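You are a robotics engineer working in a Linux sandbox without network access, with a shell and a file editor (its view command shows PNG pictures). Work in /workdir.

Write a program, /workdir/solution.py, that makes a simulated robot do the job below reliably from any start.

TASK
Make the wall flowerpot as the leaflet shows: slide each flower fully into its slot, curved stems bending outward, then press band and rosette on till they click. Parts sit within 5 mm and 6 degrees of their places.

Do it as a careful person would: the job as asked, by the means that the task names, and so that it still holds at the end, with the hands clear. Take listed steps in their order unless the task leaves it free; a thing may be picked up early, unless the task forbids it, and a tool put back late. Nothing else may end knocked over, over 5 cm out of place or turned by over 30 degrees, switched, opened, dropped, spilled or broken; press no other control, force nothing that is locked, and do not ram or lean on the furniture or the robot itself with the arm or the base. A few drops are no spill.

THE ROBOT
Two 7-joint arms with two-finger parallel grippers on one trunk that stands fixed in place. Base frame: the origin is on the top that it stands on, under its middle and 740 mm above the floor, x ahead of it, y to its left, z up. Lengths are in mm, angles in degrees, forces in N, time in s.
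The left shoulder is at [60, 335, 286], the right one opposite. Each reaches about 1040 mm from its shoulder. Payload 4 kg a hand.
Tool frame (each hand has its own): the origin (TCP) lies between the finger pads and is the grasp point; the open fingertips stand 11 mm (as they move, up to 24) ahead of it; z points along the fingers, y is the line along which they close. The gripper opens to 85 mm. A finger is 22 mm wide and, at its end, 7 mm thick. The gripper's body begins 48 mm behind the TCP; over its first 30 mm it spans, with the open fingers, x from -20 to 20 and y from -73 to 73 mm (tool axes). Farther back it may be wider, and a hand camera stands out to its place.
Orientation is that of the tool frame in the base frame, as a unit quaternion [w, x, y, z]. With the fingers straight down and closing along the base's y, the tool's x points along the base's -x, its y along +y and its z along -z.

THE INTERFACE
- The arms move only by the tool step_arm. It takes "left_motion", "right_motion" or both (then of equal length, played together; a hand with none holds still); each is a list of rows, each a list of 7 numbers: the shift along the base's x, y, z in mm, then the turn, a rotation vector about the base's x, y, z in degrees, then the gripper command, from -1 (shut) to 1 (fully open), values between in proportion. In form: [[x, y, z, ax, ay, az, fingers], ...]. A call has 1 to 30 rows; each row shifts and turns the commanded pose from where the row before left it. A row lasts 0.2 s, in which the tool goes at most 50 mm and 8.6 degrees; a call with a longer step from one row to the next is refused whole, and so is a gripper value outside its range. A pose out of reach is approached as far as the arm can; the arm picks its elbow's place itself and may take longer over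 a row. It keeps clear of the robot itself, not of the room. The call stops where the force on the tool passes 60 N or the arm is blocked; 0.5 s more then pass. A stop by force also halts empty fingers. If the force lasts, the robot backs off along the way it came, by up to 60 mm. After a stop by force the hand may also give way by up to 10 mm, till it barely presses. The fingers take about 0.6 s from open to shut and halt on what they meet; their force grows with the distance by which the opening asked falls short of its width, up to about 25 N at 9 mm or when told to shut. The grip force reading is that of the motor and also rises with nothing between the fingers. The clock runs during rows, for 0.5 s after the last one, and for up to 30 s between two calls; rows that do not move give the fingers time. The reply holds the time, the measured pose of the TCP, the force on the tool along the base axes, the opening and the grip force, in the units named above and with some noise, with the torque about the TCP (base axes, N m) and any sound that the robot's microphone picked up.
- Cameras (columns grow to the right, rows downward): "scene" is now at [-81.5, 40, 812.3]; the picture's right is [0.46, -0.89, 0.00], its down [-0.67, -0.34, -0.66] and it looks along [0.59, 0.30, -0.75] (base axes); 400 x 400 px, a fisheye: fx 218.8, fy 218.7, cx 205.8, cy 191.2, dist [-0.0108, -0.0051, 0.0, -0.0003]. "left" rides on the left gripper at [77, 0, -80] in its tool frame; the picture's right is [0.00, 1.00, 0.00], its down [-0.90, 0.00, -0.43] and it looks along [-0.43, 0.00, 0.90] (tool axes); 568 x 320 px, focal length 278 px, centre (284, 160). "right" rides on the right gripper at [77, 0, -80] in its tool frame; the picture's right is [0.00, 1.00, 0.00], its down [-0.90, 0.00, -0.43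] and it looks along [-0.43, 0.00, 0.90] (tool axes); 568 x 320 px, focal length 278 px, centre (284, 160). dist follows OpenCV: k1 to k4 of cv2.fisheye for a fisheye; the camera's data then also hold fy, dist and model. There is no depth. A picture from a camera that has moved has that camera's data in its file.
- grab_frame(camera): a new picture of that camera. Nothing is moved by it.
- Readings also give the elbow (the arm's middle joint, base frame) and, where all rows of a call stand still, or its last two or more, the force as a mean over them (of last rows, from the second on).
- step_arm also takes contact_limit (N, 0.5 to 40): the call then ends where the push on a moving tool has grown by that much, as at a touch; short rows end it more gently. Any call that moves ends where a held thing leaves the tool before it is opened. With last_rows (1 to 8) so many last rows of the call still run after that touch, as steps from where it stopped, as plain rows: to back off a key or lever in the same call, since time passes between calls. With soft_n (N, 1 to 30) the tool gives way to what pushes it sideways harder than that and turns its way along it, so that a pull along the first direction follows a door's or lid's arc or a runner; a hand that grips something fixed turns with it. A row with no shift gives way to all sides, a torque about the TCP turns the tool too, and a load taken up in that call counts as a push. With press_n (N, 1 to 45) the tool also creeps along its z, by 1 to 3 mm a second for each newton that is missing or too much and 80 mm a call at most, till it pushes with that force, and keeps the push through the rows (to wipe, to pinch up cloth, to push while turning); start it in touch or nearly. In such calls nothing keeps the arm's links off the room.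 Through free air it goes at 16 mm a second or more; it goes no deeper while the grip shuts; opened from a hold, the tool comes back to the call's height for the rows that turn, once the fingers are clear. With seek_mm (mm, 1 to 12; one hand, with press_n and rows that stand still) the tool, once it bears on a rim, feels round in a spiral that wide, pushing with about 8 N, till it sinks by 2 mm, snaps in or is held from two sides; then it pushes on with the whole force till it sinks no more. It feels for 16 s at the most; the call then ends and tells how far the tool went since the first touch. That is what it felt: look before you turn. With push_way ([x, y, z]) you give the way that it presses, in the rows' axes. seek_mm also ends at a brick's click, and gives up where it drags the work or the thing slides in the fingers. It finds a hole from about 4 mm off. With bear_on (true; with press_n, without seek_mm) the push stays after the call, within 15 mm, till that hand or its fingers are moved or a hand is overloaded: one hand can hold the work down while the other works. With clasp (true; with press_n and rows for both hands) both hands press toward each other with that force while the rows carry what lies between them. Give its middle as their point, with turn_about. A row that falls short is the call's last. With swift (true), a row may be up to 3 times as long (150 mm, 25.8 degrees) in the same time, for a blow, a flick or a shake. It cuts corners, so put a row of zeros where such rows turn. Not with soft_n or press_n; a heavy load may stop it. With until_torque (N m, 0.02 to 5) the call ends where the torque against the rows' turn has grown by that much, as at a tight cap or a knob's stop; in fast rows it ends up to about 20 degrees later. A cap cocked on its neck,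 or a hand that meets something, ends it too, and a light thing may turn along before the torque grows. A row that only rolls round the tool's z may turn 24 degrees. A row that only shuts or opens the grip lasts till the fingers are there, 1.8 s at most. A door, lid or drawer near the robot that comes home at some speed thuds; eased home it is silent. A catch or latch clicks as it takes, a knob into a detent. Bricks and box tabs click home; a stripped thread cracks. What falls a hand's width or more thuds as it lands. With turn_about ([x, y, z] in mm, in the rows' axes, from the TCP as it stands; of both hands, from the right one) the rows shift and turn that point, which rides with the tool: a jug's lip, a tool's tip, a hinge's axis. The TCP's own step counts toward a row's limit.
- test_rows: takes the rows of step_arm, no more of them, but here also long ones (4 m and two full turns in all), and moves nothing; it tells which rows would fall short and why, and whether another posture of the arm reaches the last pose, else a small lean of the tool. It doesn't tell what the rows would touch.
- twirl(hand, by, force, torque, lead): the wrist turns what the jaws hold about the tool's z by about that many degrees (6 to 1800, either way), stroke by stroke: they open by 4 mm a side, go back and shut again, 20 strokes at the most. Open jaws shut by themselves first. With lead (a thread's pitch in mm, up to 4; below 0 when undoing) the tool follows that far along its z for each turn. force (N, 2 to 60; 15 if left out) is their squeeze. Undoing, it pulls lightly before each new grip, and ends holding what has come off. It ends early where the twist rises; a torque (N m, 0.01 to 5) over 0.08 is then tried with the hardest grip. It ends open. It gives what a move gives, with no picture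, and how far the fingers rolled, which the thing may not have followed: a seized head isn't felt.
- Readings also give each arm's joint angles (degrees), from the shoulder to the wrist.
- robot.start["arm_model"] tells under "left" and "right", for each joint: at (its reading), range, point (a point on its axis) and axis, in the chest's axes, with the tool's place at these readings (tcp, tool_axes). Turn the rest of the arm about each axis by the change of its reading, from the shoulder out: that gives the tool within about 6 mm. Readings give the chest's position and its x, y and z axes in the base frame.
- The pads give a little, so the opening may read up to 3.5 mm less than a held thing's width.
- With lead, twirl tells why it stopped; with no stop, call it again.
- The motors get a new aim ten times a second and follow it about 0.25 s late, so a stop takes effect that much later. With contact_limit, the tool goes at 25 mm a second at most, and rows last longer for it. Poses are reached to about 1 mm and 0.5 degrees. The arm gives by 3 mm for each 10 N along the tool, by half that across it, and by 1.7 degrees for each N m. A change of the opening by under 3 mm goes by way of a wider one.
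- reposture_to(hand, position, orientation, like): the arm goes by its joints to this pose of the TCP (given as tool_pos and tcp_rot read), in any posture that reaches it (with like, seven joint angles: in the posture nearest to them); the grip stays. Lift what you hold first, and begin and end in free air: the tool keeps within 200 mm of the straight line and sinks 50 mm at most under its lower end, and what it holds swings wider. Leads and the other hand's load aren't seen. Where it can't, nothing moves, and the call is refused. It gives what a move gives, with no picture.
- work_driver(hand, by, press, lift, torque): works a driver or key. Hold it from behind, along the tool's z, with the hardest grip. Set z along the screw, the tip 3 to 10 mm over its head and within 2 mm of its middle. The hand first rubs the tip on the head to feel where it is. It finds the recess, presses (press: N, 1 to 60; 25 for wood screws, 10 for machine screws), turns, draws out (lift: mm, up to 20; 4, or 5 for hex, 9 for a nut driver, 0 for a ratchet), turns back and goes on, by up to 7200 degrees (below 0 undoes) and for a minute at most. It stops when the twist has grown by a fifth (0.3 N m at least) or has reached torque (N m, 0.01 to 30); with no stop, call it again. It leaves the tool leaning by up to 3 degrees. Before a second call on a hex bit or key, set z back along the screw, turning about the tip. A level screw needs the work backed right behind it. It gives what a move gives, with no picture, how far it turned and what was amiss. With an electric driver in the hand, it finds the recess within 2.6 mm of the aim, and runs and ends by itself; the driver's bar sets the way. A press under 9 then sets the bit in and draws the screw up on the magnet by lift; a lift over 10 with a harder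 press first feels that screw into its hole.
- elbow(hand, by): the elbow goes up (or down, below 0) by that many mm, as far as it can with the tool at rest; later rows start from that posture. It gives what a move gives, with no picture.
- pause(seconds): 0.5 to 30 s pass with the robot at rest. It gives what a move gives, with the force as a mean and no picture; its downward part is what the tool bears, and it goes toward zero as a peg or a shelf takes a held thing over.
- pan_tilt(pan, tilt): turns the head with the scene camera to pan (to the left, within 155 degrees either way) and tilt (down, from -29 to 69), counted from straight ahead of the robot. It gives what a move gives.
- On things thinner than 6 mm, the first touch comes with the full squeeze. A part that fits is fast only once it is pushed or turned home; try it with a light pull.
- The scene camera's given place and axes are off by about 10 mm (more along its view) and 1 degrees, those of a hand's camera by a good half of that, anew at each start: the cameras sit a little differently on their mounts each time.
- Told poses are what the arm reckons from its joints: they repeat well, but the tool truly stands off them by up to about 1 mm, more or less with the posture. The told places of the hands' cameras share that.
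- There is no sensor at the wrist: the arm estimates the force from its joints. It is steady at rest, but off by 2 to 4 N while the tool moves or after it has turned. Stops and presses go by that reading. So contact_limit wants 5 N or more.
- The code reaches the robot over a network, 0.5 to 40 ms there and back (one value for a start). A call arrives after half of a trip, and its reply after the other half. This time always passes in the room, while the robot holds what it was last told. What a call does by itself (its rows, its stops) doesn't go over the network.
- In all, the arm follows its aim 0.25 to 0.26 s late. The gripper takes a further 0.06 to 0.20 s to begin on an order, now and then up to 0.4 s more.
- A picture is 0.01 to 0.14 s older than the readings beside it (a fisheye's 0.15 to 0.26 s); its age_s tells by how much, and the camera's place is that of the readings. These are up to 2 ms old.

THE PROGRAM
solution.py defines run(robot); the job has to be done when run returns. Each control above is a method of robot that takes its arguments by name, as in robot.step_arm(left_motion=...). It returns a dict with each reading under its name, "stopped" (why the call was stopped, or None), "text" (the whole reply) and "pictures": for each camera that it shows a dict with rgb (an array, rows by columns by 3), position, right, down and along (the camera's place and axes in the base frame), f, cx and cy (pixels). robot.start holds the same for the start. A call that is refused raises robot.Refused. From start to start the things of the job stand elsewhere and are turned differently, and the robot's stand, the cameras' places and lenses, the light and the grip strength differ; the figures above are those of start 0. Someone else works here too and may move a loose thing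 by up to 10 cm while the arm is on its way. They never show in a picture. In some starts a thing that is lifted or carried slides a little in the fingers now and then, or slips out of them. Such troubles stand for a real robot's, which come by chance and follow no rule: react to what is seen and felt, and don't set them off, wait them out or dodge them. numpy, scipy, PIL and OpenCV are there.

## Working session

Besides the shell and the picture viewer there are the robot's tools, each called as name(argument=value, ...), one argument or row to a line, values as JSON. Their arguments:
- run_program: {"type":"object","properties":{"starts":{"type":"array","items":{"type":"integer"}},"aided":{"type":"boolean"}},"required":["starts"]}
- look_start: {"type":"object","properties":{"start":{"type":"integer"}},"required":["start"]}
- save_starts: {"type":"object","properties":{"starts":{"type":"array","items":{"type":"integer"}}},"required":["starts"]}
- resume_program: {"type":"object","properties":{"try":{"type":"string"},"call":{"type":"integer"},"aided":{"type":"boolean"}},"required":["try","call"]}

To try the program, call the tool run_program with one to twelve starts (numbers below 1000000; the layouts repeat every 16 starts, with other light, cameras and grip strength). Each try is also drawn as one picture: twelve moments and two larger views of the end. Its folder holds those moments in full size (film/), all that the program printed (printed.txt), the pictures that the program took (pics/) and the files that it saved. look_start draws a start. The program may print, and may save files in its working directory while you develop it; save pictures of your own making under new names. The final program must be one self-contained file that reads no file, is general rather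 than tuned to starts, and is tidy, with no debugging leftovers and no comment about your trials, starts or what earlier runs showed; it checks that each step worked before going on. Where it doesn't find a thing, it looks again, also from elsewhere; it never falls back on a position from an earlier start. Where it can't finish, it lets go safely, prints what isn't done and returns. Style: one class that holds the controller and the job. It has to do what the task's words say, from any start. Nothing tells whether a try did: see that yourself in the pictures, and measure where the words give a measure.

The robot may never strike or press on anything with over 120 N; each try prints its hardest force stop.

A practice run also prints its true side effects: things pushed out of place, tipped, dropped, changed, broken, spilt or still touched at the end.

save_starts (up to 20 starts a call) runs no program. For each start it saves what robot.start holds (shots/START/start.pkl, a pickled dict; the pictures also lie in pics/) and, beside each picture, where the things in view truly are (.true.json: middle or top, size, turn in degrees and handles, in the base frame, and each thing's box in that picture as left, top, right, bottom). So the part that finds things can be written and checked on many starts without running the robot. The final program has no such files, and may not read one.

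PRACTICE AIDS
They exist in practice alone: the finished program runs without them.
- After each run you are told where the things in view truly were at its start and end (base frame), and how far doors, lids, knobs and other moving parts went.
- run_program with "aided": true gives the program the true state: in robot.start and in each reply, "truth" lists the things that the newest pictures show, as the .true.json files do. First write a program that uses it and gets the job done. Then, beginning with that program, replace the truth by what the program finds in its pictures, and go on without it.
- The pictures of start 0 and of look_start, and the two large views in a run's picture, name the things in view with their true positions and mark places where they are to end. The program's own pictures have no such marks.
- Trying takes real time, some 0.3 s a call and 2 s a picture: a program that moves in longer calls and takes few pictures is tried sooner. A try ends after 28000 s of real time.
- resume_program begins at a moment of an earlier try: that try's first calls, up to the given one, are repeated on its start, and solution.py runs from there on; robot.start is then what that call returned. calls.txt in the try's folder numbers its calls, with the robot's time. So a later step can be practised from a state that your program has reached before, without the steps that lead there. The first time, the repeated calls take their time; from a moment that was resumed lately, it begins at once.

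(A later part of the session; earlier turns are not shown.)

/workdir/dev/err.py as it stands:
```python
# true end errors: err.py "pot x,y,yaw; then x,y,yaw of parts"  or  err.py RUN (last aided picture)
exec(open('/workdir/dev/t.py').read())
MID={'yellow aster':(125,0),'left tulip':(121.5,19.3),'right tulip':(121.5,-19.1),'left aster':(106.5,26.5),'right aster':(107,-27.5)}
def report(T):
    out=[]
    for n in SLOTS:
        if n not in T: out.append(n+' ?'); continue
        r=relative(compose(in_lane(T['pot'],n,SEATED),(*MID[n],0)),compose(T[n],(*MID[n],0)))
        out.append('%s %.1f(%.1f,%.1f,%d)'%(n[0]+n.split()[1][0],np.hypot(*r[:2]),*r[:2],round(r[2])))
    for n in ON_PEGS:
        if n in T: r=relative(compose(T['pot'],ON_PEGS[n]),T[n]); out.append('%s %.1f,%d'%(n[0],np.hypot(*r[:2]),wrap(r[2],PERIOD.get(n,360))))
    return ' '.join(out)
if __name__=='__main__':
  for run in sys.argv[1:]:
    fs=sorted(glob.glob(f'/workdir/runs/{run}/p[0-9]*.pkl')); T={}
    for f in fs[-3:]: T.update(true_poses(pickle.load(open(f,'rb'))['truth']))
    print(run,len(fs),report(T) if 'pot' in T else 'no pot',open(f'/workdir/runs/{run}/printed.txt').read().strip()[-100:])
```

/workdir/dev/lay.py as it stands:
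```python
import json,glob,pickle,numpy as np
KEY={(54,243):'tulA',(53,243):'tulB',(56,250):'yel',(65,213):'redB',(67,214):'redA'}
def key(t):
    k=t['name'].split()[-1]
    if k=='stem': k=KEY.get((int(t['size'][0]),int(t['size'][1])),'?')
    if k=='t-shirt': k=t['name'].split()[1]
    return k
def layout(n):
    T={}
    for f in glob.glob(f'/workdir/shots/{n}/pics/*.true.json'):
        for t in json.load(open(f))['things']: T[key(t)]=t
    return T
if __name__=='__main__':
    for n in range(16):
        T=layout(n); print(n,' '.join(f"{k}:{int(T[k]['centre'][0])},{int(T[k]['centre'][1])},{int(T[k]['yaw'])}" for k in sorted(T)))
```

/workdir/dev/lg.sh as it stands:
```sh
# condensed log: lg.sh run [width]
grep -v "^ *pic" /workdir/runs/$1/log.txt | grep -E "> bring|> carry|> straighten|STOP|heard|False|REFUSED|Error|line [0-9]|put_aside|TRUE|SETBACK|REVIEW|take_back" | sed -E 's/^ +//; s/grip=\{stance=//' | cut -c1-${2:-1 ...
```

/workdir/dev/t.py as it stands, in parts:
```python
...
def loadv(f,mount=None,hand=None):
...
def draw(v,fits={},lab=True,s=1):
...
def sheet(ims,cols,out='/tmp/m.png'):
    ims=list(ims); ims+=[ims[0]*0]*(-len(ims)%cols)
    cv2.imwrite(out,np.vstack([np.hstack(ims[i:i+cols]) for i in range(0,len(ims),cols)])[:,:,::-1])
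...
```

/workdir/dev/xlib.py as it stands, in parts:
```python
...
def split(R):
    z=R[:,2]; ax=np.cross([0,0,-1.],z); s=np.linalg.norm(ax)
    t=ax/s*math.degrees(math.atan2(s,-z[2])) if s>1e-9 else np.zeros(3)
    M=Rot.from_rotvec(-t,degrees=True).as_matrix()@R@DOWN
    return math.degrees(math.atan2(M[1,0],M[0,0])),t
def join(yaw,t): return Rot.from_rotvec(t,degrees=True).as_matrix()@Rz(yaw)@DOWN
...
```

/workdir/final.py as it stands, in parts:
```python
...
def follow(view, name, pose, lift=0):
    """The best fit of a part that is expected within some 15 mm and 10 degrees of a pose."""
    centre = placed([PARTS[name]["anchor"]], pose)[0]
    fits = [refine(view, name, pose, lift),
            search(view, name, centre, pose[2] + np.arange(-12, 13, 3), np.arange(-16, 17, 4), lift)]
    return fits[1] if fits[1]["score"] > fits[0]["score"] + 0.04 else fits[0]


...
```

View /workdir/runs/027_start15/film.png

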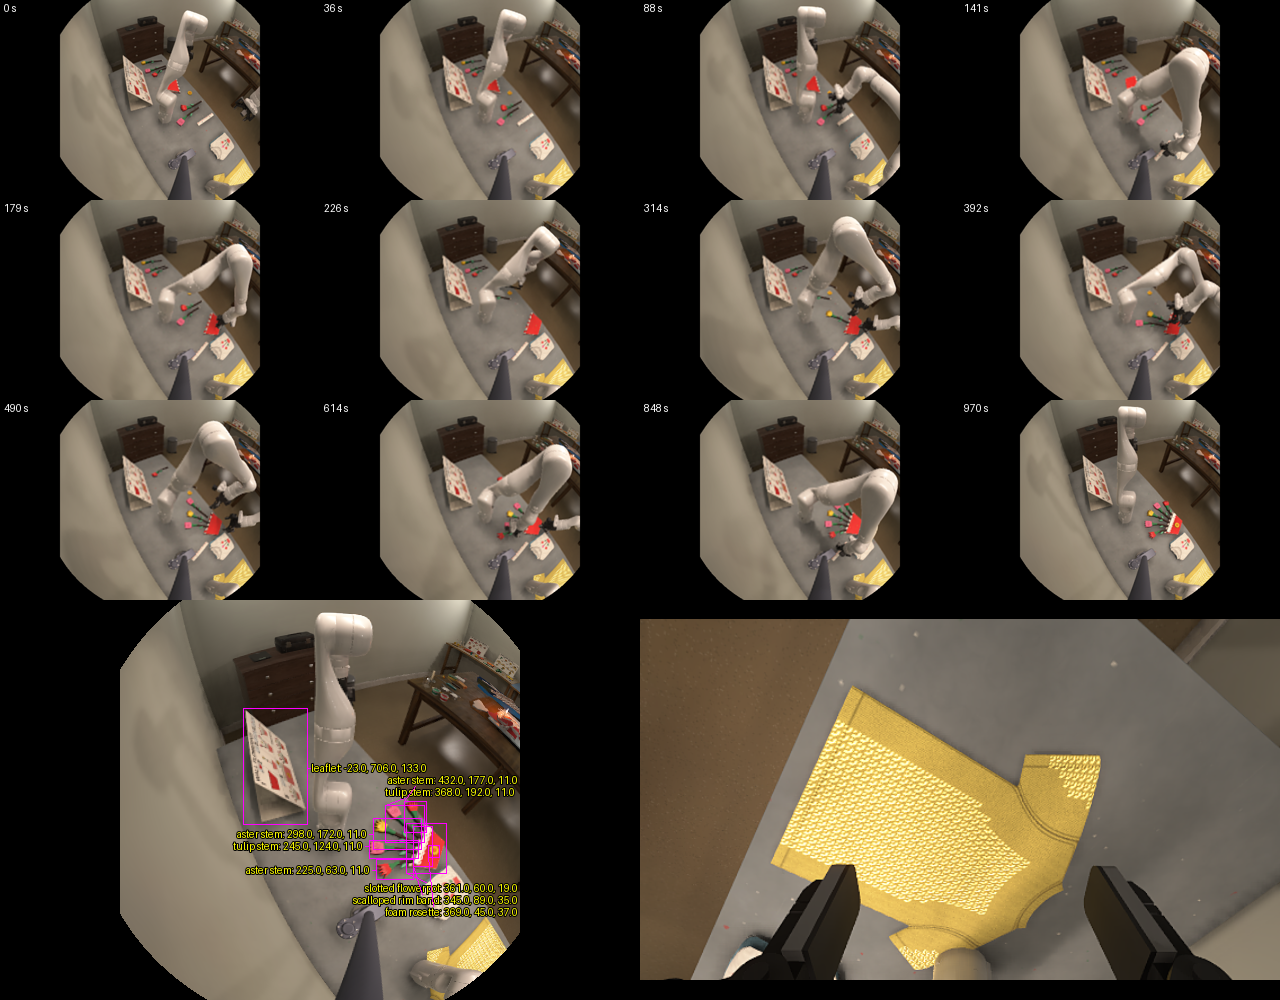

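run_program(
  starts=[18,20,22,23,16,26],
  aided=true,
)

```text
start 18: the program ran to its end; ended at 1043 s after 497 calls; force stops 0; side effects: none; picture: runs/028_start18/film.png
truly, at the start (base frame, mm): slotted flowerpot middle [347.0, 164.0, 19.0], turned 81.0 degrees; aster stem middle [322.0, 332.0, 11.0], turned 85.0 degrees; tulip stem middle [301.0, -102.0, 11.0], turned 89.0 degrees; aster stem middle [201.0, 546.0, 11.0], turned 99.0 degrees; tulip stem middle [278.0, 445.0, 11.0], turned 85.0 degrees; aster stem middle [246.0, -9.0, 11.0], turned 98.0 degrees; scalloped rim band middle [287.0, -286.0, 6.0], turned 72.0 degrees; foam rosette middle [195.0, 150.0, 8.0], turned -37.0 degrees
truly, at the end (base frame, mm): slotted flowerpot middle [154.0, 204.0, 19.0], turned -105.0 degrees; aster stem middle [252.0, 301.0, 11.0], turned -72.0 degrees; tulip stem middle [281.0, 246.0, 11.0], turned -89.0 degrees; aster stem middle [279.0, 172.0, 11.0], turned -105.0 degrees; tulip stem middle [244.0, 105.0, 11.0], turned -121.0 degrees; aster stem middle [187.0, 71.0, 11.0], turned -138.0 degrees; scalloped rim band middle [186.0, 195.0, 35.0], turned -105.0 degrees; foam rosette middle [136.0, 209.0, 37.0], turned -70.0 degrees; folded white t-shirt middle [301.0, -525.0, 30.0], turned 91.0 degrees; folded blue t-shirt middle [306.0, -519.0, 10.0], turned 89.0 degrees
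The flowerpot is finished.

start 20: the program ran to its end; ended at 941 s after 443 calls; force stops 0; side effects: none; picture: runs/028_start20/film.png
truly, at the start (base frame, mm): slotted flowerpot middle [231.0, 140.0, 19.0], turned -92.0 degrees; aster stem middle [442.0, 340.0, 11.0], turned 167.0 degrees; tulip stem middle [230.0, -152.0, 11.0], turned 90.0 degrees; aster stem middle [221.0, 605.0, 11.0], turned 91.0 degrees; tulip stem middle [223.0, 449.0, 11.0], turned 66.0 degrees; aster stem middle [301.0, -71.0, 11.0], turned 90.0 degrees; scalloped rim band middle [350.0, -220.0, 6.0], turned -178.0 degrees; foam rosette middle [393.0, 142.0, 8.0], turned 34.0 degrees
truly, at the end (base frame, mm): slotted flowerpot middle [310.0, 21.0, 19.0], turned 22.0 degrees; aster stem middle [175.0, 37.0, 11.0], turned 56.0 degrees; tulip stem middle [200.0, 96.0, 11.0], turned 39.0 degrees; aster stem middle [259.0, 138.0, 11.0], turned 23.0 degrees; tulip stem middle [333.0, 152.0, 11.0], turned 7.0 degrees; aster stem middle [392.0, 129.0, 11.0], turned -9.0 degrees; scalloped rim band middle [297.0, 52.0, 35.0], turned 22.0 degrees; foam rosette middle [317.0, 4.0, 37.0], turned 131.0 degrees; folded white t-shirt middle [301.0, -525.0, 30.0], turned 91.0 degrees; folded blue t-shirt middle [307.0, -519.0, 10.0], turned 89.0 degrees
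The flowerpot is finished.

start 22: the program ran to its end; ended at 1250 s after 637 calls; force stops 0; side effects: none; picture: runs/028_start22/film.png
truly, at the start (base frame, mm): slotted flowerpot middle [281.0, 504.0, 19.0], turned -4.0 degrees; aster stem middle [273.0, 637.0, 11.0], turned 98.0 degrees; tulip stem middle [158.0, 238.0, 11.0], turned -90.0 degrees; aster stem middle [151.0, 947.0, 11.0], turned 82.0 degrees; tulip stem middle [253.0, 834.0, 11.0], turned 96.0 degrees; aster stem middle [262.0, 342.0, 11.0], turned 85.0 degrees; scalloped rim band middle [240.0, 52.0, 6.0], turned -166.0 degrees; foam rosette middle [98.0, 553.0, 8.0], turned 134.0 degrees; leaflet middle [-67.0, 628.0, 133.0], turned 94.0 degrees; folded white t-shirt middle [251.0, -175.0, 30.0], turned 91.0 degrees; folded blue t-shirt middle [256.0, -169.0, 10.0], turned 89.0 degrees
truly, at the end (base frame, mm): slotted flowerpot middle [309.0, 260.0, 19.0], turned 149.0 degrees; aster stem middle [376.0, 142.0, 11.0], turned -178.0 degrees; tulip stem middle [314.0, 128.0, 11.0], turned 165.0 degrees; aster stem middle [245.0, 151.0, 11.0], turned 149.0 degrees; tulip stem middle [190.0, 201.0, 11.0], turned 133.0 degrees; aster stem middle [172.0, 264.0, 11.0], turned 116.0 degrees; scalloped rim band middle [292.0, 232.0, 35.0], turned 149.0 degrees; foam rosette middle [319.0, 275.0, 37.0], turned 5.0 degrees; leaflet middle [-67.0, 628.0, 133.0], turned 94.0 degrees
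The flowerpot is finished.

start 23: the program ran to its end; ended at 983 s after 497 calls; force stops 0; side effects: none; picture: runs/028_start23/film.png
truly, at the start (base frame, mm): slotted flowerpot middle [366.0, 558.0, 19.0], turned 94.0 degrees; aster stem middle [288.0, 778.0, 11.0], turned 92.0 degrees; tulip stem middle [260.0, 294.0, 11.0], turned 86.0 degrees; aster stem middle [262.0, 987.0, 11.0], turned 96.0 degrees; tulip stem middle [244.0, 876.0, 11.0], turned 91.0 degrees; aster stem middle [278.0, 387.0, 11.0], turned 95.0 degrees; scalloped rim band middle [226.0, 113.0, 6.0], turned 114.0 degrees; folded white t-shirt middle [301.0, -125.0, 30.0], turned 91.0 degrees; folded blue t-shirt middle [306.0, -119.0, 10.0], turned 89.0 degrees
truly, at the end (base frame, mm): slotted flowerpot middle [193.0, 526.0, 19.0], turned -24.0 degrees; aster stem middle [114.0, 635.0, 11.0], turned 8.0 degrees; tulip stem middle [173.0, 656.0, 11.0], turned -8.0 degrees; aster stem middle [245.0, 642.0, 11.0], turned -24.0 degrees; tulip stem middle [305.0, 598.0, 11.0], turned -40.0 degrees; aster stem middle [329.0, 539.0, 11.0], turned -56.0 degrees; scalloped rim band middle [207.0, 556.0, 35.0], turned -24.0 degrees; foam rosette middle [186.0, 509.0, 37.0], turned -61.0 degrees; leaflet middle [-59.0, 647.0, 133.0], turned 106.0 degrees
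The flowerpot is finished.

start 16: the program ran to its end; ended at 1031 s after 499 calls; force stops 0; side effects: none; picture: runs/028_start16/film.png
truly, at the start (base frame, mm): slotted flowerpot middle [339.0, 401.0, 19.0], turned -101.0 degrees; tulip stem middle [255.0, 77.0, 11.0], turned 91.0 degrees; aster stem middle [219.0, 803.0, 11.0], turned 84.0 degrees; tulip stem middle [266.0, 688.0, 11.0], turned 93.0 degrees; aster stem middle [177.0, 193.0, 11.0], turned 78.0 degrees; scalloped rim band middle [190.0, -67.0, 6.0], turned 123.0 degrees; foam rosette middle [303.0, -6.0, 8.0], turned 7.0 degrees; folded white t-shirt middle [301.0, -325.0, 30.0], turned 91.0 degrees; folded blue t-shirt middle [306.0, -319.0, 10.0], turned 89.0 degrees
truly, at the end (base frame, mm): slotted flowerpot middle [310.0, 528.0, 19.0], turned 24.0 degrees; aster stem middle [175.0, 539.0, 11.0], turned 58.0 degrees; tulip stem middle [197.0, 598.0, 11.0], turned 41.0 degrees; aster stem middle [256.0, 643.0, 11.0], turned 25.0 degrees; tulip stem middle [328.0, 659.0, 11.0], turned 9.0 degrees; aster stem middle [390.0, 638.0, 11.0], turned -7.0 degrees; scalloped rim band middle [296.0, 558.0, 35.0], turned 25.0 degrees; foam rosette middle [317.0, 511.0, 37.0], turned 132.0 degrees
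The flowerpot is finished.

start 26: the program ran to its end; ended at 1310 s after 675 calls; force stops 0; side effects: none; picture: runs/028_start26/film.png
truly, at the start (base frame, mm): slotted flowerpot middle [314.0, 205.0, 19.0], turned 14.0 degrees; aster stem middle [256.0, 350.0, 11.0], turned 91.0 degrees; tulip stem middle [267.0, -159.0, 11.0], turned 97.0 degrees; aster stem middle [258.0, 555.0, 11.0], turned 93.0 degrees; tulip stem middle [273.0, 451.0, 11.0], turned 97.0 degrees; aster stem middle [278.0, -22.0, 11.0], turned 101.0 degrees; scalloped rim band middle [248.0, -309.0, 6.0], turned 150.0 degrees; foam rosette middle [104.0, 209.0, 8.0], turned -71.0 degrees
truly, at the end (base frame, mm): slotted flowerpot middle [187.0, 229.0, 19.0], turned -91.0 degrees; aster stem middle [255.0, 345.0, 11.0], turned -58.0 degrees; tulip stem middle [299.0, 298.0, 11.0], turned -75.0 degrees; aster stem middle [314.0, 226.0, 11.0], turned -91.0 degrees; tulip stem middle [296.0, 154.0, 11.0], turned -107.0 degrees; aster stem middle [253.0, 109.0, 11.0], turned -123.0 degrees; scalloped rim band middle [220.0, 228.0, 35.0], turned -91.0 degrees; foam rosette middle [38.0, 223.0, 8.0], turned -73.0 degrees; folded white t-shirt middle [301.0, -525.0, 30.0], turned 91.0 degrees; folded blue t-shirt middle [307.0, -519.0, 10.0], turned 89.0 degrees
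Not done: rosette
```

```bash
cd /workdir && python dev/err.py 028_start18 028_start20 028_start22 028_start23 028_start16 028_start26; cat runs/028_start26/printed.txt; sh dev/lg.sh 028_start26 200 | tail -50
```

```text
028_start18 94 ya 2.9(2.5,1.4,0) lt 2.4(2.0,1.3,0) rt 2.5(2.4,-0.2,0) la 3.6(3.5,0.8,1) ra 2.4(0.7,-2.2,-1) b 0.5,0 r 0.4,-1 The flowerpot is finished.
028_start20 88 ya 3.6(1.1,3.5,1) lt 2.3(1.1,2.0,1) rt 2.8(2.2,1.7,1) la 3.1(0.1,3.1,2) ra 2.8(1.5,2.3,1) b 0.8,0 r 0.6,1 The flowerpot is finished.
028_start22 125 ya 1.3(-0.1,1.3,0) lt 0.7(0.5,0.5,0) rt 1.6(1.6,0.2,0) la 1.7(0.6,1.6,1) ra 1.9(1.2,-1.4,-1) b 0.3,0 r 1.3,0 The flowerpot is finished.
028_start23 94 ya 0.7(0.6,-0.3,0) lt 0.6(0.3,-0.6,0) rt 1.9(1.5,-1.3,0) la 0.5(0.4,-0.3,0) ra 1.3(1.0,-0.9,0) b 0.6,0 r 0.8,-1 The flowerpot is finished.
028_start16 95 ya 2.6(0.5,2.6,1) lt 3.2(0.6,3.1,1) rt 2.7(1.5,2.2,1) la 3.1(-0.5,3.0,2) ra 1.1(1.0,0.4,1) b 0.6,1 r 0.8,0 The flowerpot is finished.
028_start26 163 ya 0.9(0.5,-0.8,0) lt 0.9(0.3,-0.8,0) rt 1.7(0.5,-1.6,0) la 1.2(-0.5,1.1,1) ra 1.7(1.6,-0.4,0) b 0.4,0 r 130.2,-18 Not done: rosette
Not done: rosette
> bring left aster
> carry left aster {hand=left [139.5 6.4 23.0 28.9 -20.0]} goal=[252.3 311.2 31.9]}
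. 267 step l 569.30 [367.1, 390.2, 29.8] F [1.3, -0.8, 3.6] op 25.60 contact_limit=8 STOP the force on the tool changed by as much as w
> bring left aster
> bring right aster
> carry right aster {hand=right [144.5 -9.5 -23.0 26.6 0.0]} goal=[253.3 146.7 -30.6]}
> bring right aster
REVIEW pot [185.0 227.3 -1.0] ya [2.7 0.1 0.8]3.2 lt [2.1 -0.6 1.5]3.4 rt [2.0 -0.3 1.9]4.2 la [1.3 0.4 0.8]2.5 ra [0.2 0.5 -1.0]1.6
> straighten yellow aster
> straighten left tulip
> straighten right tulip
REVIEW pot [185.3 227.7 -0.8] ya [1.6 0.1 -0.1]1.6 lt [2.5 -0.2 -0.1]2.6 rt [1.0 1.1 -0.4]1.5 la [1.5 -0.3 0.6]1.8 ra [0.9 0.7 -1.4]2.3
> bring band
> carry band {hand=right [-3.0 8.0 -90.0 28.7 -20.0]} goal=[221.3 227.2 -0.8]}
< carry False
> bring band
> carry band {hand=right [-3.0 8.0 -90.0 28.7 -20.0]} goal=[221.3 227.2 -0.8]}
. 435 step r 894.10 [219.2, 235.0, 57.7] F [-1.7, -2.3, 12.1] op 26.00 press_n=12 {'heard': 'snap'}
REVIEW pot [186.4 229.1 -0.6] ya [0.5 -0.5 -0.5]1.6 lt [0.9 -0.5 -0.5]1.9 rt [0.6 0.2 -0.9]1.7 la [0.6 -0.2 0.2]0.7 ra [0.6 0.8 -1.6]2.6 band [-0.1 -0.2 -0.3]
> straighten right aster
REVIEW pot [186.3 229.5 -1.0] ya [0.4 -0.6 -0.2]1.1 lt [0.9 -1.2 -0.1]1.6 rt [1.1 0.3 -0.6]1.4 la [0.6 -0.2 0.4]0.9 ra [1.1 0.5 0.2]1.4 band [-0.0 -0.1 -0.1]
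> bring rosette
> carry rosette {hand=right [4.5 -6.1 126.0 27.6 -20.0]} goal=[167.3 229.9 -1.0]}
> take_back {hand=right [4.5 -6.1 126.0 27.6 -20.0]} goal=[167.3 229.9 -1.0]} the rosette is not above its pegs
SETBACK InterruptedError('the rosette is not above its pegs')
REVIEW pot [186.4 229.5 -0.9] ya [0.6 -0.6 -0.3]1.4 lt [1.0 -1.1 -0.2]1.8 rt [1.0 0.4 -0.7]1.5 la [0.6 -0.3 0.3]0.7 ra [0.9 0.5 0.1]1.2 band [0.0 -0.1 -0.2]
> bring rosette
> carry rosette {hand=right [4.5 -6.1 126.0 27.6 -20.0]} goal=[167.4 229.8 -0.9]}
> take_back {hand=right [4.5 -6.1 126.0 27.6 -20.0]} goal=[167.4 229.8 -0.9]} the rosette is not above its pegs
SETBACK InterruptedError('the rosette is not above its pegs')
REVIEW pot [186.2 229.4 -0.9] ya [0.6 -0.6 -0.3]1.3 lt [1.1 -1.1 -0.2]1.8 rt [1.1 0.4 -0.7]1.6 la [0.7 -0.3 0.4]0.8 ra [1.2 0.4 0.1]1.4 band [0.1 -0.1 -0.2]
> bring rosette
> carry rosette {hand=right [4.5 -6.1 126.0 27.6 -20.0]} goal=[167.2 229.7 -0.9]}
> take_back {hand=right [4.5 -6.1 126.0 27.6 -20.0]} goal=[167.2 229.7 -0.9]} the rosette is not above its pegs
SETBACK InterruptedError('the rosette is not above its pegs')
REVIEW pot [186.3 229.6 -0.9] ya [0.6 -0.7 -0.3]1.5 lt [1.0 -1.0 -0.2]1.8 rt [1.1 0.2 -0.7]1.6 la [0.7 -0.1 0.2]0.8 ra [1.1 0.6 0.0]1.3 band [0.1 -0.1 -0.2]
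> bring rosette
> carry rosette {hand=right [4.5 -6.1 126.0 27.6 -20.0]} goal=[167.3 229.9 -0.9]}
> take_back {hand=right [4.5 -6.1 126.0 27.6 -20.0]} goal=[167.3 229.9 -0.9]} the rosette is not above its pegs
SETBACK InterruptedError('the rosette is not above its pegs')
REVIEW pot [186.1 229.5 -1.0] ya [1.0 -0.7 -0.1]1.4 lt [1.2 -1.1 -0.1]1.7 rt [1.3 0.3 -0.6]1.6 la [0.8 -0.2 0.4]1.0 ra [1.4 0.8 0.1]1.7 band [0.2 -0.0 -0.0]
> bring rosette
> carry rosette {hand=right [4.5 -6.1 126.0 27.6 -20.0]} goal=[167.1 229.9 -1.0]}
> take_back {hand=right [4.5 -6.1 126.0 27.6 -20.0]} goal=[167.1 229.9 -1.0]} the rosette is not above its pegs
SETBACK InterruptedError('the rosette is not above its pegs')
REVIEW pot [186.2 229.5 -0.9] ya [0.8 -0.5 -0.3]1.4 lt [1.2 -1.0 -0.2]1.9 rt [1.1 0.2 -0.7]1.7 la [0.7 -0.2 0.2]0.8 ra [1.1 0.6 0.1]1.3 band [0.2 -0.1 -0.2]
> bring rosette
> carry rosette {hand=right [4.5 -6.1 126.0 27.6 -20.0]} goal=[167.2 229.8 -0.9]}
> take_back {hand=right [4.5 -6.1 126.0 27.6 -20.0]} goal=[167.2 229.8 -0.9]} the rosette is not above its pegs
SETBACK InterruptedError('the rosette is not above its pegs')
```

```bash
cd /workdir && grep -n -A8 "aim_at_pegs rosette" runs/028_start26/log.txt | cut -c1-220 | head -40; echo; for s in 18 20 22 23 16; do grep -A7 "aim_at_pegs rosette" runs/028_start$s/log.txt | grep -E "fit|aim" | cut -c1-200; done
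```

```text
837:      > aim_at_pegs rosette {hand=right grip={stance=[4.5 -6.1 126.0 27.6 -20.0]} goal=[167.3 229.9 -1.0]}
838-        . 470 step r 961.60 [171.3, 223.0, 116.3] F [0.6, -2.5, -0.6] op 38.80
839-        pic p091 right
840-        fit rosette {pose=[173.6 223.3 -12.3] score=0.58 seen=0.27 spread=inf} moved [6.4 -6.4 -11.2] lift 88.71
841-        > take_back {hand=right grip={stance=[4.5 -6.1 126.0 27.6 -20.0]} goal=[167.3 229.9 -1.0]} the rosette is not above its pegs
842-          . 472 repo r 963.00 [44.6, 216.2, 92.3] F [-0.6, -2.2, 1.3] op 38.80
843-  SETBACK InterruptedError('the rosette is not above its pegs')
844-> let_go
845-  . 473 step r 966.10 [44.9, 216.4, 27.9] F [-1.2, -0.1, 0.7] op 38.80 contact_limit=8
--
939:      > aim_at_pegs rosette {hand=right grip={stance=[4.5 -6.1 126.0 27.6 -20.0]} goal=[167.4 229.8 -0.9]}
940-        . 507 step r 1025.00 [171.5, 223.4, 116.6] F [0.1, 1.1, -1.0] op 38.80
941-        pic p104 right
942-        fit rosette {pose=[169.9 225.1 0.9] score=0.35 seen=0.19 spread=0.35} moved [2.6 -4.7 1.8] lift 89.01
943-        > take_back {hand=right grip={stance=[4.5 -6.1 126.0 27.6 -20.0]} goal=[167.4 229.8 -0.9]} the rosette is not above its pegs
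944-          . 509 repo r 1026.40 [44.3, 217.2, 92.4] F [0.2, 0.3, 1.0] op 38.80
945-  SETBACK InterruptedError('the rosette is not above its pegs')
946-> let_go
947-  . 510 step r 1029.50 [44.6, 216.8, 28.0] F [-1.0, 0.7, 0.9] op 38.80 contact_limit=8
--
1041:      > aim_at_pegs rosette {hand=right grip={stance=[4.5 -6.1 126.0 27.6 -20.0]} goal=[167.2 229.7 -0.9]}
1042-        . 544 step r 1089.00 [171.1, 223.0, 116.6] F [0.7, -1.6, -0.7] op 39.10
1043-        pic p117 right
1044-        fit rosette {pose=[172.7 223.2 -10.7] score=0.59 seen=0.25 spread=inf} moved [5.6 -6.4 -9.8] lift 89.01
1045-        > take_back {hand=right grip={stance=[4.5 -6.1 126.0 27.6 -20.0]} goal=[167.2 229.7 -0.9]} the rosette is not above its pegs
1046-          . 546 repo r 1090.20 [44.4, 216.5, 92.6] F [0.8, -2.0, 0.1] op 39.10
1047-  SETBACK InterruptedError('the rosette is not above its pegs')
1048-> let_go
1049-  . 547 step r 1093.40 [44.6, 216.9, 27.8] F [-2.0, 1.0, -1.2] op 39.10 contact_limit=8
--
1143:      > aim_at_pegs rosette {hand=right grip={stance=[4.5 -6.1 126.0 27.6 -20.0]} goal=[167.3 229.9 -0.9]}
1144-        . 581 step r 1152.50 [172.1, 223.7, 117.4] F [-0.4, 1.4, -1.0] op 38.80
1145-        pic p130 right
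1146-        fit rosette {pose=[173.8 222.9 -1.8] score=0.55 seen=0.22 spread=inf} moved [6.6 -6.8 -0.9] lift 89.81
1147-        > take_back {hand=right grip={stance=[4.5 -6.1 126.0 27.6 -20.0]} goal=[167.3 229.9 -0.9]} the rosette is not above its pegs
1148-          . 583 repo r 1153.80 [44.8, 217.6, 92.1] F [-1.4, 0.3, -1.3] op 38.80
1149-  SETBACK InterruptedError('the rosette is not above its pegs')
1150-> let_go
1151-  . 584 step r 1156.90 [44.6, 217.9, 27.6] F [1.9, 2.4, 0.7] op 38.80 contact_limit=8
--

      > aim_at_pegs rosette {hand=right grip={stance=[7.2 -2.3 162.0 27.6 -20.0]} goal=[136.9 209.2 -15.2]}
        fit rosette {pose=[138.0 209.9 -12.3] score=0.69 seen=0.65 spread=0.24} moved [0.9 1.0 2.9] lift 89.31
        fit pot {pose=[155.4 205.9 -15.6] score=0.89 seen=0.64 spread=0.21} moved [-0.3 1.7 -0.4] lift 0.00
      < aim_at_pegs [142.7 206.3 146.4 56.6 -20.0]
      > aim_at_pegs rosette {hand=right grip={stance=[7.2 -2.3 162.0 27.6 -20.0]} goal=[136.9 209.2 -15.2]}
        fit rosette {pose=[137.3 210.9 -13.1] score=0.66 seen=0.64 spread=0.27} moved [0.6 -1.2 2.4] lift 83.01
        fit pot {pose=[155.6 206.0 -15.9] score=0.89 seen=0.64 spread=0.23} moved [0.2 0.2 -0.2] lift 0.00
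      < aim_at_pegs [142.5 206.1 146.1 56.6 -20.0]
      > aim_at_pegs rosette {hand=left grip={stance=[0.0 0.0 18.0 25.2 0.0]} goal=[317.8 2.1 113.1]}
        fit rosette {pose=[317.1 1.4 112.9] score=0.98 seen=0.96 spread=0.15} moved [-0.3 1.0 -0.2] lift 89.93
        fit pot {pose=[310.1 20.0 113.0] score=0.75 seen=0.53 spread=0.21} moved [0.4 0.1 -0.1] lift 0.00
      < aim_at_pegs [318.0 2.8 131.0 54.2 0.0]
      > aim_at_pegs rosette {hand=left grip={stance=[7.2 2.3 198.0 27.6 -20.0]} goal=[319.6 277.7 -120.5]}
        fit rosette {pose=[321.4 278.4 -121.7] score=0.75 seen=0.96 spread=0.18} moved [-1.5 1.1 -1.2] lift 88.91
        fit pot {pose=[309.5 260.4 -120.8] score=0.90 seen=0.65 spread=0.21} moved [1.0 0.0 -0.3] lift 0.00
      < aim_at_pegs [316.3 268.9 77.2 56.6 -20.0]
      > aim_at_pegs rosette {hand=left grip={stance=[7.2 2.3 198.0 27.6 -20.0]} goal=[319.6 277.7 -120.5]}
        fit rosette {pose=[320.3 276.5 -121.2] score=0.76 seen=0.96 spread=0.19} moved [-0.6 0.8 -0.4] lift 85.81
        fit pot {pose=[310.1 260.2 -120.8] score=0.90 seen=0.65 spread=0.21} moved [-0.1 0.7 0.0] lift 0.00
      < aim_at_pegs [316.7 269.0 77.2 56.6 -20.0]
      > aim_at_pegs rosette {hand=left grip={stance=[7.2 2.3 198.0 27.6 -20.0]} goal=[319.6 277.7 -120.5]}
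        fit rosette {pose=[319.9 276.5 -121.6] score=0.76 seen=0.96 spread=0.18} moved [-0.4 -0.2 -0.9] lift 86.01
        fit pot {pose=[310.2 260.2 -120.7] score=0.90 seen=0.65 spread=0.21} moved [0.0 0.1 0.0] lift 0.00
      < aim_at_pegs [316.5 269.1 77.3 56.6 -20.0]
      > aim_at_pegs rosette {hand=left grip={stance=[7.2 2.3 198.0 27.6 -20.0]} goal=[320.0 277.2 -120.9]}
        fit rosette {pose=[322.0 277.5 -121.1] score=0.76 seen=0.96 spread=0.18} moved [-1.3 1.5 -0.2] lift 88.61
        fit pot {pose=[309.5 260.0 -120.7] score=0.90 seen=0.65 spread=0.20} moved [1.2 -0.2 0.1] lift 0.00
      < aim_at_pegs [316.3 268.9 77.3 56.6 -20.0]
      > aim_at_pegs rosette {hand=left grip={stance=[7.2 2.3 198.0 27.6 -20.0]} goal=[320.0 277.2 -120.9]}
        fit rosette {pose=[320.2 275.7 -120.5] score=0.74 seen=0.94 spread=0.19} moved [-0.2 0.8 0.2] lift 85.71
        fit pot {pose=[310.7 259.8 -120.8] score=0.90 seen=0.65 spread=0.22} moved [-0.4 1.1 -0.1] lift 0.00
      < aim_at_pegs [316.9 269.2 77.2 56.6 -20.0]
      > aim_at_pegs rosette {hand=left grip={stance=[7.2 2.3 198.0 27.6 -20.0]} goal=[320.0 277.2 -120.9]}
        fit rosette {pose=[320.7 277.1 -120.6] score=0.76 seen=0.96 spread=0.19} moved [-0.6 -0.3 0.1] lift 85.91
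        fit pot {pose=[311.4 260.9 -120.6] score=0.90 seen=0.65 spread=0.21} moved [-1.4 0.0 0.2] lift 0.00
      < aim_at_pegs [317.2 270.4 77.4 56.6 -20.0]
      > aim_at_pegs rosette {hand=right grip={stance=[4.5 -6.1 306.0 27.6 20.0]} goal=[320.1 277.2 -121.0]}
        fit rosette {pose=[321.0 276.6 -120.4] score=1.00 seen=0.99 spread=0.17} moved [-0.0 1.1 0.6] lift 88.91
        fit pot {pose=[308.8 259.7 -120.7] score=0.74 seen=0.37 spread=0.28} moved [1.8 -0.7 0.3] lift 0.00
      < aim_at_pegs [310.5 275.3 -174.7 56.6 20.0]
      > aim_at_pegs rosette {hand=left grip={stance=[4.5 6.1 54.0 27.6 20.0]} goal=[184.4 507.5 65.9]}
        fit rosette {pose=[182.1 508.0 65.1] score=0.99 seen=0.96 spread=0.14} moved [-0.4 2.3 -0.8] lift 88.81
        fit pot {pose=[191.8 524.5 65.9] score=0.76 seen=0.39 spread=0.26} moved [-0.5 0.2 0.0] lift 0.00
      < aim_at_pegs [181.9 513.3 119.9 56.6 20.0]
      > aim_at_pegs rosette {hand=left grip={stance=[0.0 0.0 18.0 25.2 0.0]} goal=[316.8 509.0 114.6]}
        fit rosette {pose=[315.6 509.1 115.1] score=0.95 seen=0.96 spread=0.18} moved [0.5 1.1 0.5] lift 89.23
        fit pot {pose=[308.0 527.2 114.6] score=0.85 seen=0.55 spread=0.22} moved [1.2 0.4 -0.0] lift 0.00
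      < aim_at_pegs [316.7 510.1 132.6 54.2 0.0]
```

```bash
cd /workdir && awk '/> bring rosette/{f=1} f' runs/028_start22/log.txt | grep -v "^ *>.*find" | head -75 | cut -c1-190
```

```text
  > bring rosette
    > carry rosette {hand=left grip={stance=[7.2 2.3 198.0 27.6 -20.0]} goal=[319.6 277.7 -120.5]}
        . 512 repo l 1018.70 [142.1, 574.6, 195.0] F [0.4, -1.0, -0.2] op 85.30
        pic p097 left
        fit rosette {pose=[99.1 553.3 8.1] score=1.00 seen=1.00 spread=0.33} moved [-1.1 -0.0 -0.4] lift 0.00
      > take left rosette {stance=[7.2 2.3 198.0 27.6 -20.0]}
        . 514 repo l 1021.20 [105.8, 557.0, 87.7] F [-1.2, 1.1, -0.7] op 85.30
        pic p098 left
        fit rosette {pose=[100.8 553.6 8.1] score=0.89 seen=1.00 spread=0.19} moved [1.8 0.1 -0.1] lift 0.00
        . 516 step l 1022.40 [105.8, 556.5, 87.4] F [-1.2, 1.2, -0.4] op 55.90
        . 517 step l 1023.30 [107.8, 557.2, 53.2] F [-0.4, 1.6, -1.2] op 55.90
        . 518 step l 1024.90 [107.7, 556.8, 27.2] F [-0.1, -0.4, 0.3] op 55.90 contact_limit=8
        . 519 step l 1026.50 [107.8, 556.9, 27.3] F [0.0, -0.4, 0.4] op 38.90
      . 520 step l 1028.20 [107.7, 556.9, 92.8] F [0.4, -1.0, -0.3] op 38.90
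      . 521 repo l 1030.50 [169.7, 449.8, 92.5] F [-0.2, -0.7, 1.1] op 38.90
      . 522 repo l 1032.60 [219.7, 389.6, 92.3] F [0.6, -1.2, 0.2] op 38.90
      . 523 repo l 1034.40 [268.9, 330.0, 92.7] F [0.1, -1.7, -0.9] op 38.90
      . 524 repo l 1036.30 [318.0, 270.5, 92.3] F [1.2, -1.5, -0.6] op 38.90
    < carry True
    > press_on rosette {hand=left grip={stance=[7.2 2.3 198.0 27.6 -20.0]} goal=[319.6 277.7 -120.5]}
      > aim_at_pegs rosette {hand=left grip={stance=[7.2 2.3 198.0 27.6 -20.0]} goal=[319.6 277.7 -120.5]}
        . 525 step l 1037.00 [317.7, 270.3, 116.5] F [0.7, -1.7, -0.3] op 38.90
        pic p099 left
        fit rosette {pose=[321.4 278.4 -121.7] score=0.75 seen=0.96 spread=0.18} moved [-1.5 1.1 -1.2] lift 88.91
        fit pot {pose=[309.5 260.4 -120.8] score=0.90 seen=0.65 spread=0.21} moved [1.0 0.0 -0.3] lift 0.00
      < aim_at_pegs [316.3 268.9 77.2 56.6 -20.0]
      . 527 step l 1038.00 [316.0, 269.5, 70.6] F [0.9, -1.5, -0.2] op 38.90
      . 528 step l 1040.70 [316.2, 268.8, 65.3] F [-0.2, 1.5, 1.1] op 38.90 contact_limit=8 STOP the force on the tool changed by as much as w
      . 529 step l 1042.80 [316.4, 268.6, 65.1] F [-0.4, 2.3, 10.1] op 38.90 press_n=12
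      > aim_at_pegs rosette {hand=left grip={stance=[7.2 2.3 198.0 27.6 -20.0]} goal=[319.6 277.7 -120.5]}
        . 530 step l 1043.70 [316.9, 269.2, 113.4] F [-0.8, 1.7, -0.4] op 38.90
        pic p100 left
        fit rosette {pose=[320.3 276.5 -121.2] score=0.76 seen=0.96 spread=0.19} moved [-0.6 0.8 -0.4] lift 85.81
        fit pot {pose=[310.1 260.2 -120.8] score=0.90 seen=0.65 spread=0.21} moved [-0.1 0.7 0.0] lift 0.00
      < aim_at_pegs [316.7 269.0 77.2 56.6 -20.0]
      . 532 step l 1044.70 [316.2, 269.4, 67.1] F [0.9, 0.0, 0.3] op 38.90
      . 533 step l 1046.50 [316.6, 268.8, 65.3] F [0.2, -0.3, 1.1] op 38.90 contact_limit=8 STOP the force on the tool changed by as much as w
      . 534 step l 1048.70 [316.7, 268.5, 64.9] F [-0.6, 0.0, 13.2] op 38.90 press_n=12
      > aim_at_pegs rosette {hand=left grip={stance=[7.2 2.3 198.0 27.6 -20.0]} goal=[319.6 277.7 -120.5]}
        . 535 step l 1049.60 [316.4, 269.1, 113.6] F [-0.5, 0.0, -1.0] op 38.90
        pic p101 left
        fit rosette {pose=[319.9 276.5 -121.6] score=0.76 seen=0.96 spread=0.18} moved [-0.4 -0.2 -0.9] lift 86.01
        fit pot {pose=[310.2 260.2 -120.7] score=0.90 seen=0.65 spread=0.21} moved [0.0 0.1 0.0] lift 0.00
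      < aim_at_pegs [316.5 269.1 77.3 56.6 -20.0]
      . 537 step l 1050.60 [316.5, 270.3, 66.9] F [-0.2, 0.7, 0.5] op 38.90
      . 538 step l 1052.40 [316.6, 269.6, 65.3] F [0.0, 0.2, 1.4] op 38.90 contact_limit=8 STOP the force on the tool changed by as much as w
      . 539 step l 1054.60 [316.7, 269.4, 65.0] F [-0.5, 1.1, 10.6] op 38.90 press_n=12
      > take_back {hand=left grip={stance=[7.2 2.3 198.0 27.6 -20.0]} goal=[319.6 277.7 -120.5]} the rosette does not go onto its pegs
        . 540 step l 1055.70 [315.7, 269.4, 89.6] F [-1.4, 0.4, -0.7] op 38.90
        . 541 repo l 1057.40 [268.3, 330.3, 91.9] F [-1.0, -0.2, -1.1] op 38.90
        . 542 repo l 1059.20 [218.8, 390.2, 92.9] F [-1.2, -1.2, -0.7] op 38.90
        . 543 repo l 1061.20 [170.1, 450.2, 92.3] F [-1.2, 0.1, 0.7] op 38.90
        . 544 repo l 1063.50 [107.0, 556.5, 92.4] F [-1.6, -0.1, -0.5] op 38.90
  SETBACK InterruptedError('the rosette does not go onto its pegs')
> let_go
  . 545 step l 1066.70 [106.7, 556.8, 28.1] F [-0.3, -1.3, 2.1] op 38.90 contact_limit=8
  . 546 step l 1067.80 [106.7, 556.9, 28.1] F [0.1, -1.4, 1.4] op 55.90
  . 547 step l 1068.90 [107.0, 557.1, 87.9] F [0.9, -2.0, -0.2] op 55.90
  . 548 step l 1070.00 [106.9, 556.6, 87.9] F [1.0, -2.1, -0.3] op 84.80
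> advance
  @call 548
    . 549 repo l 1073.50 [319.7, 212.1, 195.4] F [1.7, 0.0, 0.6] op 84.80
    pic p102 left
    fit pot {pose=[310.1 260.1 -120.5] score=0.90 seen=0.66 spread=0.34} moved [0.1 0.0 0.2] lift 0.00
> advance
  @call 550
    . 551 repo l 1077.80 [238.3, 139.3, 177.4] F [2.4, -0.2, -1.0] op 84.80
    pic p103 left
    fit yellow aster {pose=[308.9 259.7 -120.1] score=0.95 seen=0.88 spread=0.43} moved [-0.4 -0.6 0.0] lift 0.00
> advance
  @call 552
    . 553 repo l 1079.90 [303.9, 116.6, 177.7] F [-0.6, 0.8, 0.3] op 84.80
    pic p104 left
    fit left tulip {pose=[326.2 251.0 -104.3] score=0.96 seen=0.85 spread=0.46} moved [-0.1 -1.3 0.2] lift 0.00
> advance
```

```bash
cd /workdir && cat > /tmp/v1.py <<'E'
exec(open('/workdir/dev/t.py').read())
ims=[]
for f,lift in (('028_start22/p099',88.9),('028_start26/p091',88.7),('028_start20/p085',89.9)):
    v=loadv(f'/workdir/runs/{f}.pkl'); d=v['d']
    fit=follow(v,'rosette',d['poses']['rosette'],lift)
    print(f,fit['pose'],fit['score'],d['poses']['rosette'],v['truth'].get('rosette'),v['truth'].get('pot'),[ (t['centre'],t.get('tilt')) for t in d['truth'] if 'rosette' in str(t.get('name'))], d['shot']['tool'][0])
    ims.append(draw(v,{'rosette':fit},s=1.4))
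sheet(ims,1)
E
grep -n -B1 -A3 "aim_at_pegs rosette" runs/028_start20/log.txt | grep pic; python /tmp/v1.py
```

```text
723-        pic p082 left
028_start22/p099 [ 321.37  278.44 -121.79] 0.7500694032126273 [ 319.63  277.67 -120.5 ] [320. 281.  96.] [ 308.  261. -121.] [([320.0, 281.0, 97.0], 0)] [317.7 270.3 116.5]
028_start26/p091 [173.57 223.31 -12.27] 0.5751811137152242 [167.34 229.85  -1.02] [167. 229.  -1.] [187. 229.  -1.] [([167.0, 229.0, 97.0], 0)] [171.3 223.  116.3]
028_start20/p085 [316.12   3.94 112.71] 0.0 [316.12   3.94 112.71] [ 317.    5. -139.] [309.  21. 113.] [([317.0, 5.0, 37.0], 0)] [381.7 166.8  86.8]
```

View /tmp/m.png

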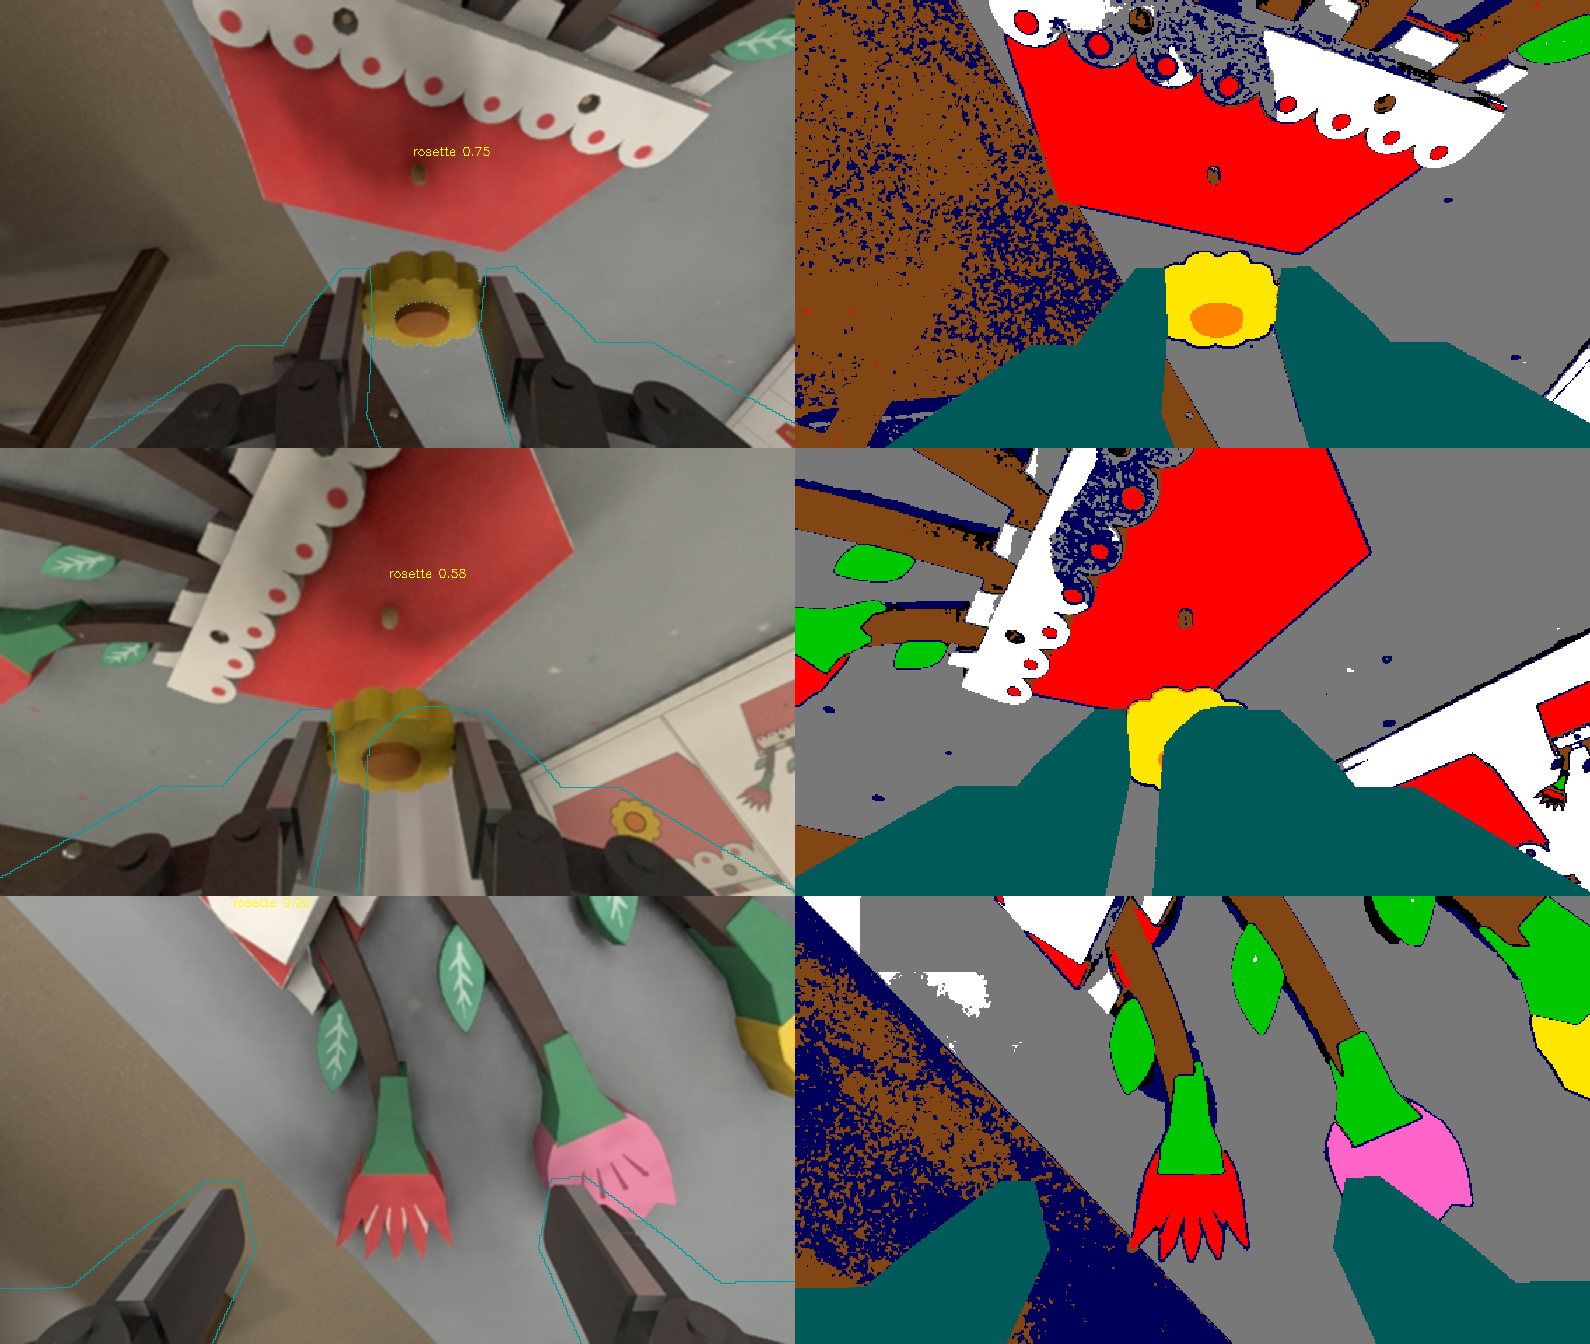

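```bash
cd /workdir && grep -H "seek_mm" runs/*/log.txt | cut -c1-330 | head -12; echo; python - <<'E'
import glob,re
for f in sorted(glob.glob('/workdir/runs/02[4-9]*/log.txt')):
    t=open(f).read(); out=[]
    for m in re.finditer(r'> press_on (\w+) \{hand=(\w+) grip=\{stance=\[([^\]]*)\](.*?)(?=> advance|\Z)',t,re.S):
        out.append('%s lean%s n=%d%s'%(m[1][0],m[3].split()[-1],m[4].count('> aim_at_pegs'),'' if 'snap' in m[4] else 'X'))
    print(f.split('/')[-2],' | '.join(out))
E
```

```text
024_start0 b lean0.0 n=1 | r lean0.0 n=1
024_start1 b lean-20.0 n=1 | r lean0.0 n=1
024_start2 b lean0.0 n=1 | r lean-20.0 n=1
025_start3 b lean0.0 n=1 | r lean0.0 n=2
025_start4 b lean0.0 n=1 | r lean0.0 n=1
025_start5 b lean0.0 n=1 | r lean20.0 n=1
025_start6 b lean0.0 n=1 | r lean-20.0 n=2
026_start10 b lean-20.0 n=1 | r lean-20.0 n=1
026_start11 b lean0.0 n=1 | r lean20.0 n=1
026_start7 b lean0.0 n=1 | r lean20.0 n=1
026_start8 
026_start9 b lean0.0 n=1 | r lean-20.0 n=1
027_start12 b lean0.0 n=1 | r lean-20.0 n=2
027_start13 b lean0.0 n=1 | r lean20.0 n=1
027_start14 b lean20.0 n=1 | r lean20.0 n=1
027_start15 b lean0.0 n=1 | r lean0.0 n=2
027_start8 b lean0.0 n=1 | r lean-20.0 n=1
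028_start16 b lean0.0 n=1 | r lean0.0 n=1
028_start18 b lean20.0 n=1 | r lean-20.0 n=2
028_start20 b lean0.0 n=1 | r lean0.0 n=1
028_start22 b lean0.0 n=1 | r lean-20.0 n=3X | r lean-20.0 n=3X | r lean20.0 n=1
028_start23 b lean0.0 n=1 | r lean20.0 n=1
028_start26 b lean-20.0 n=1 | r lean-20.0 n=1X | r lean-20.0 n=1X | r lean-20.0 n=1X | r lean-20.0 n=1X | r lean-20.0 n=1X | r lean-20.0 n=1X
```

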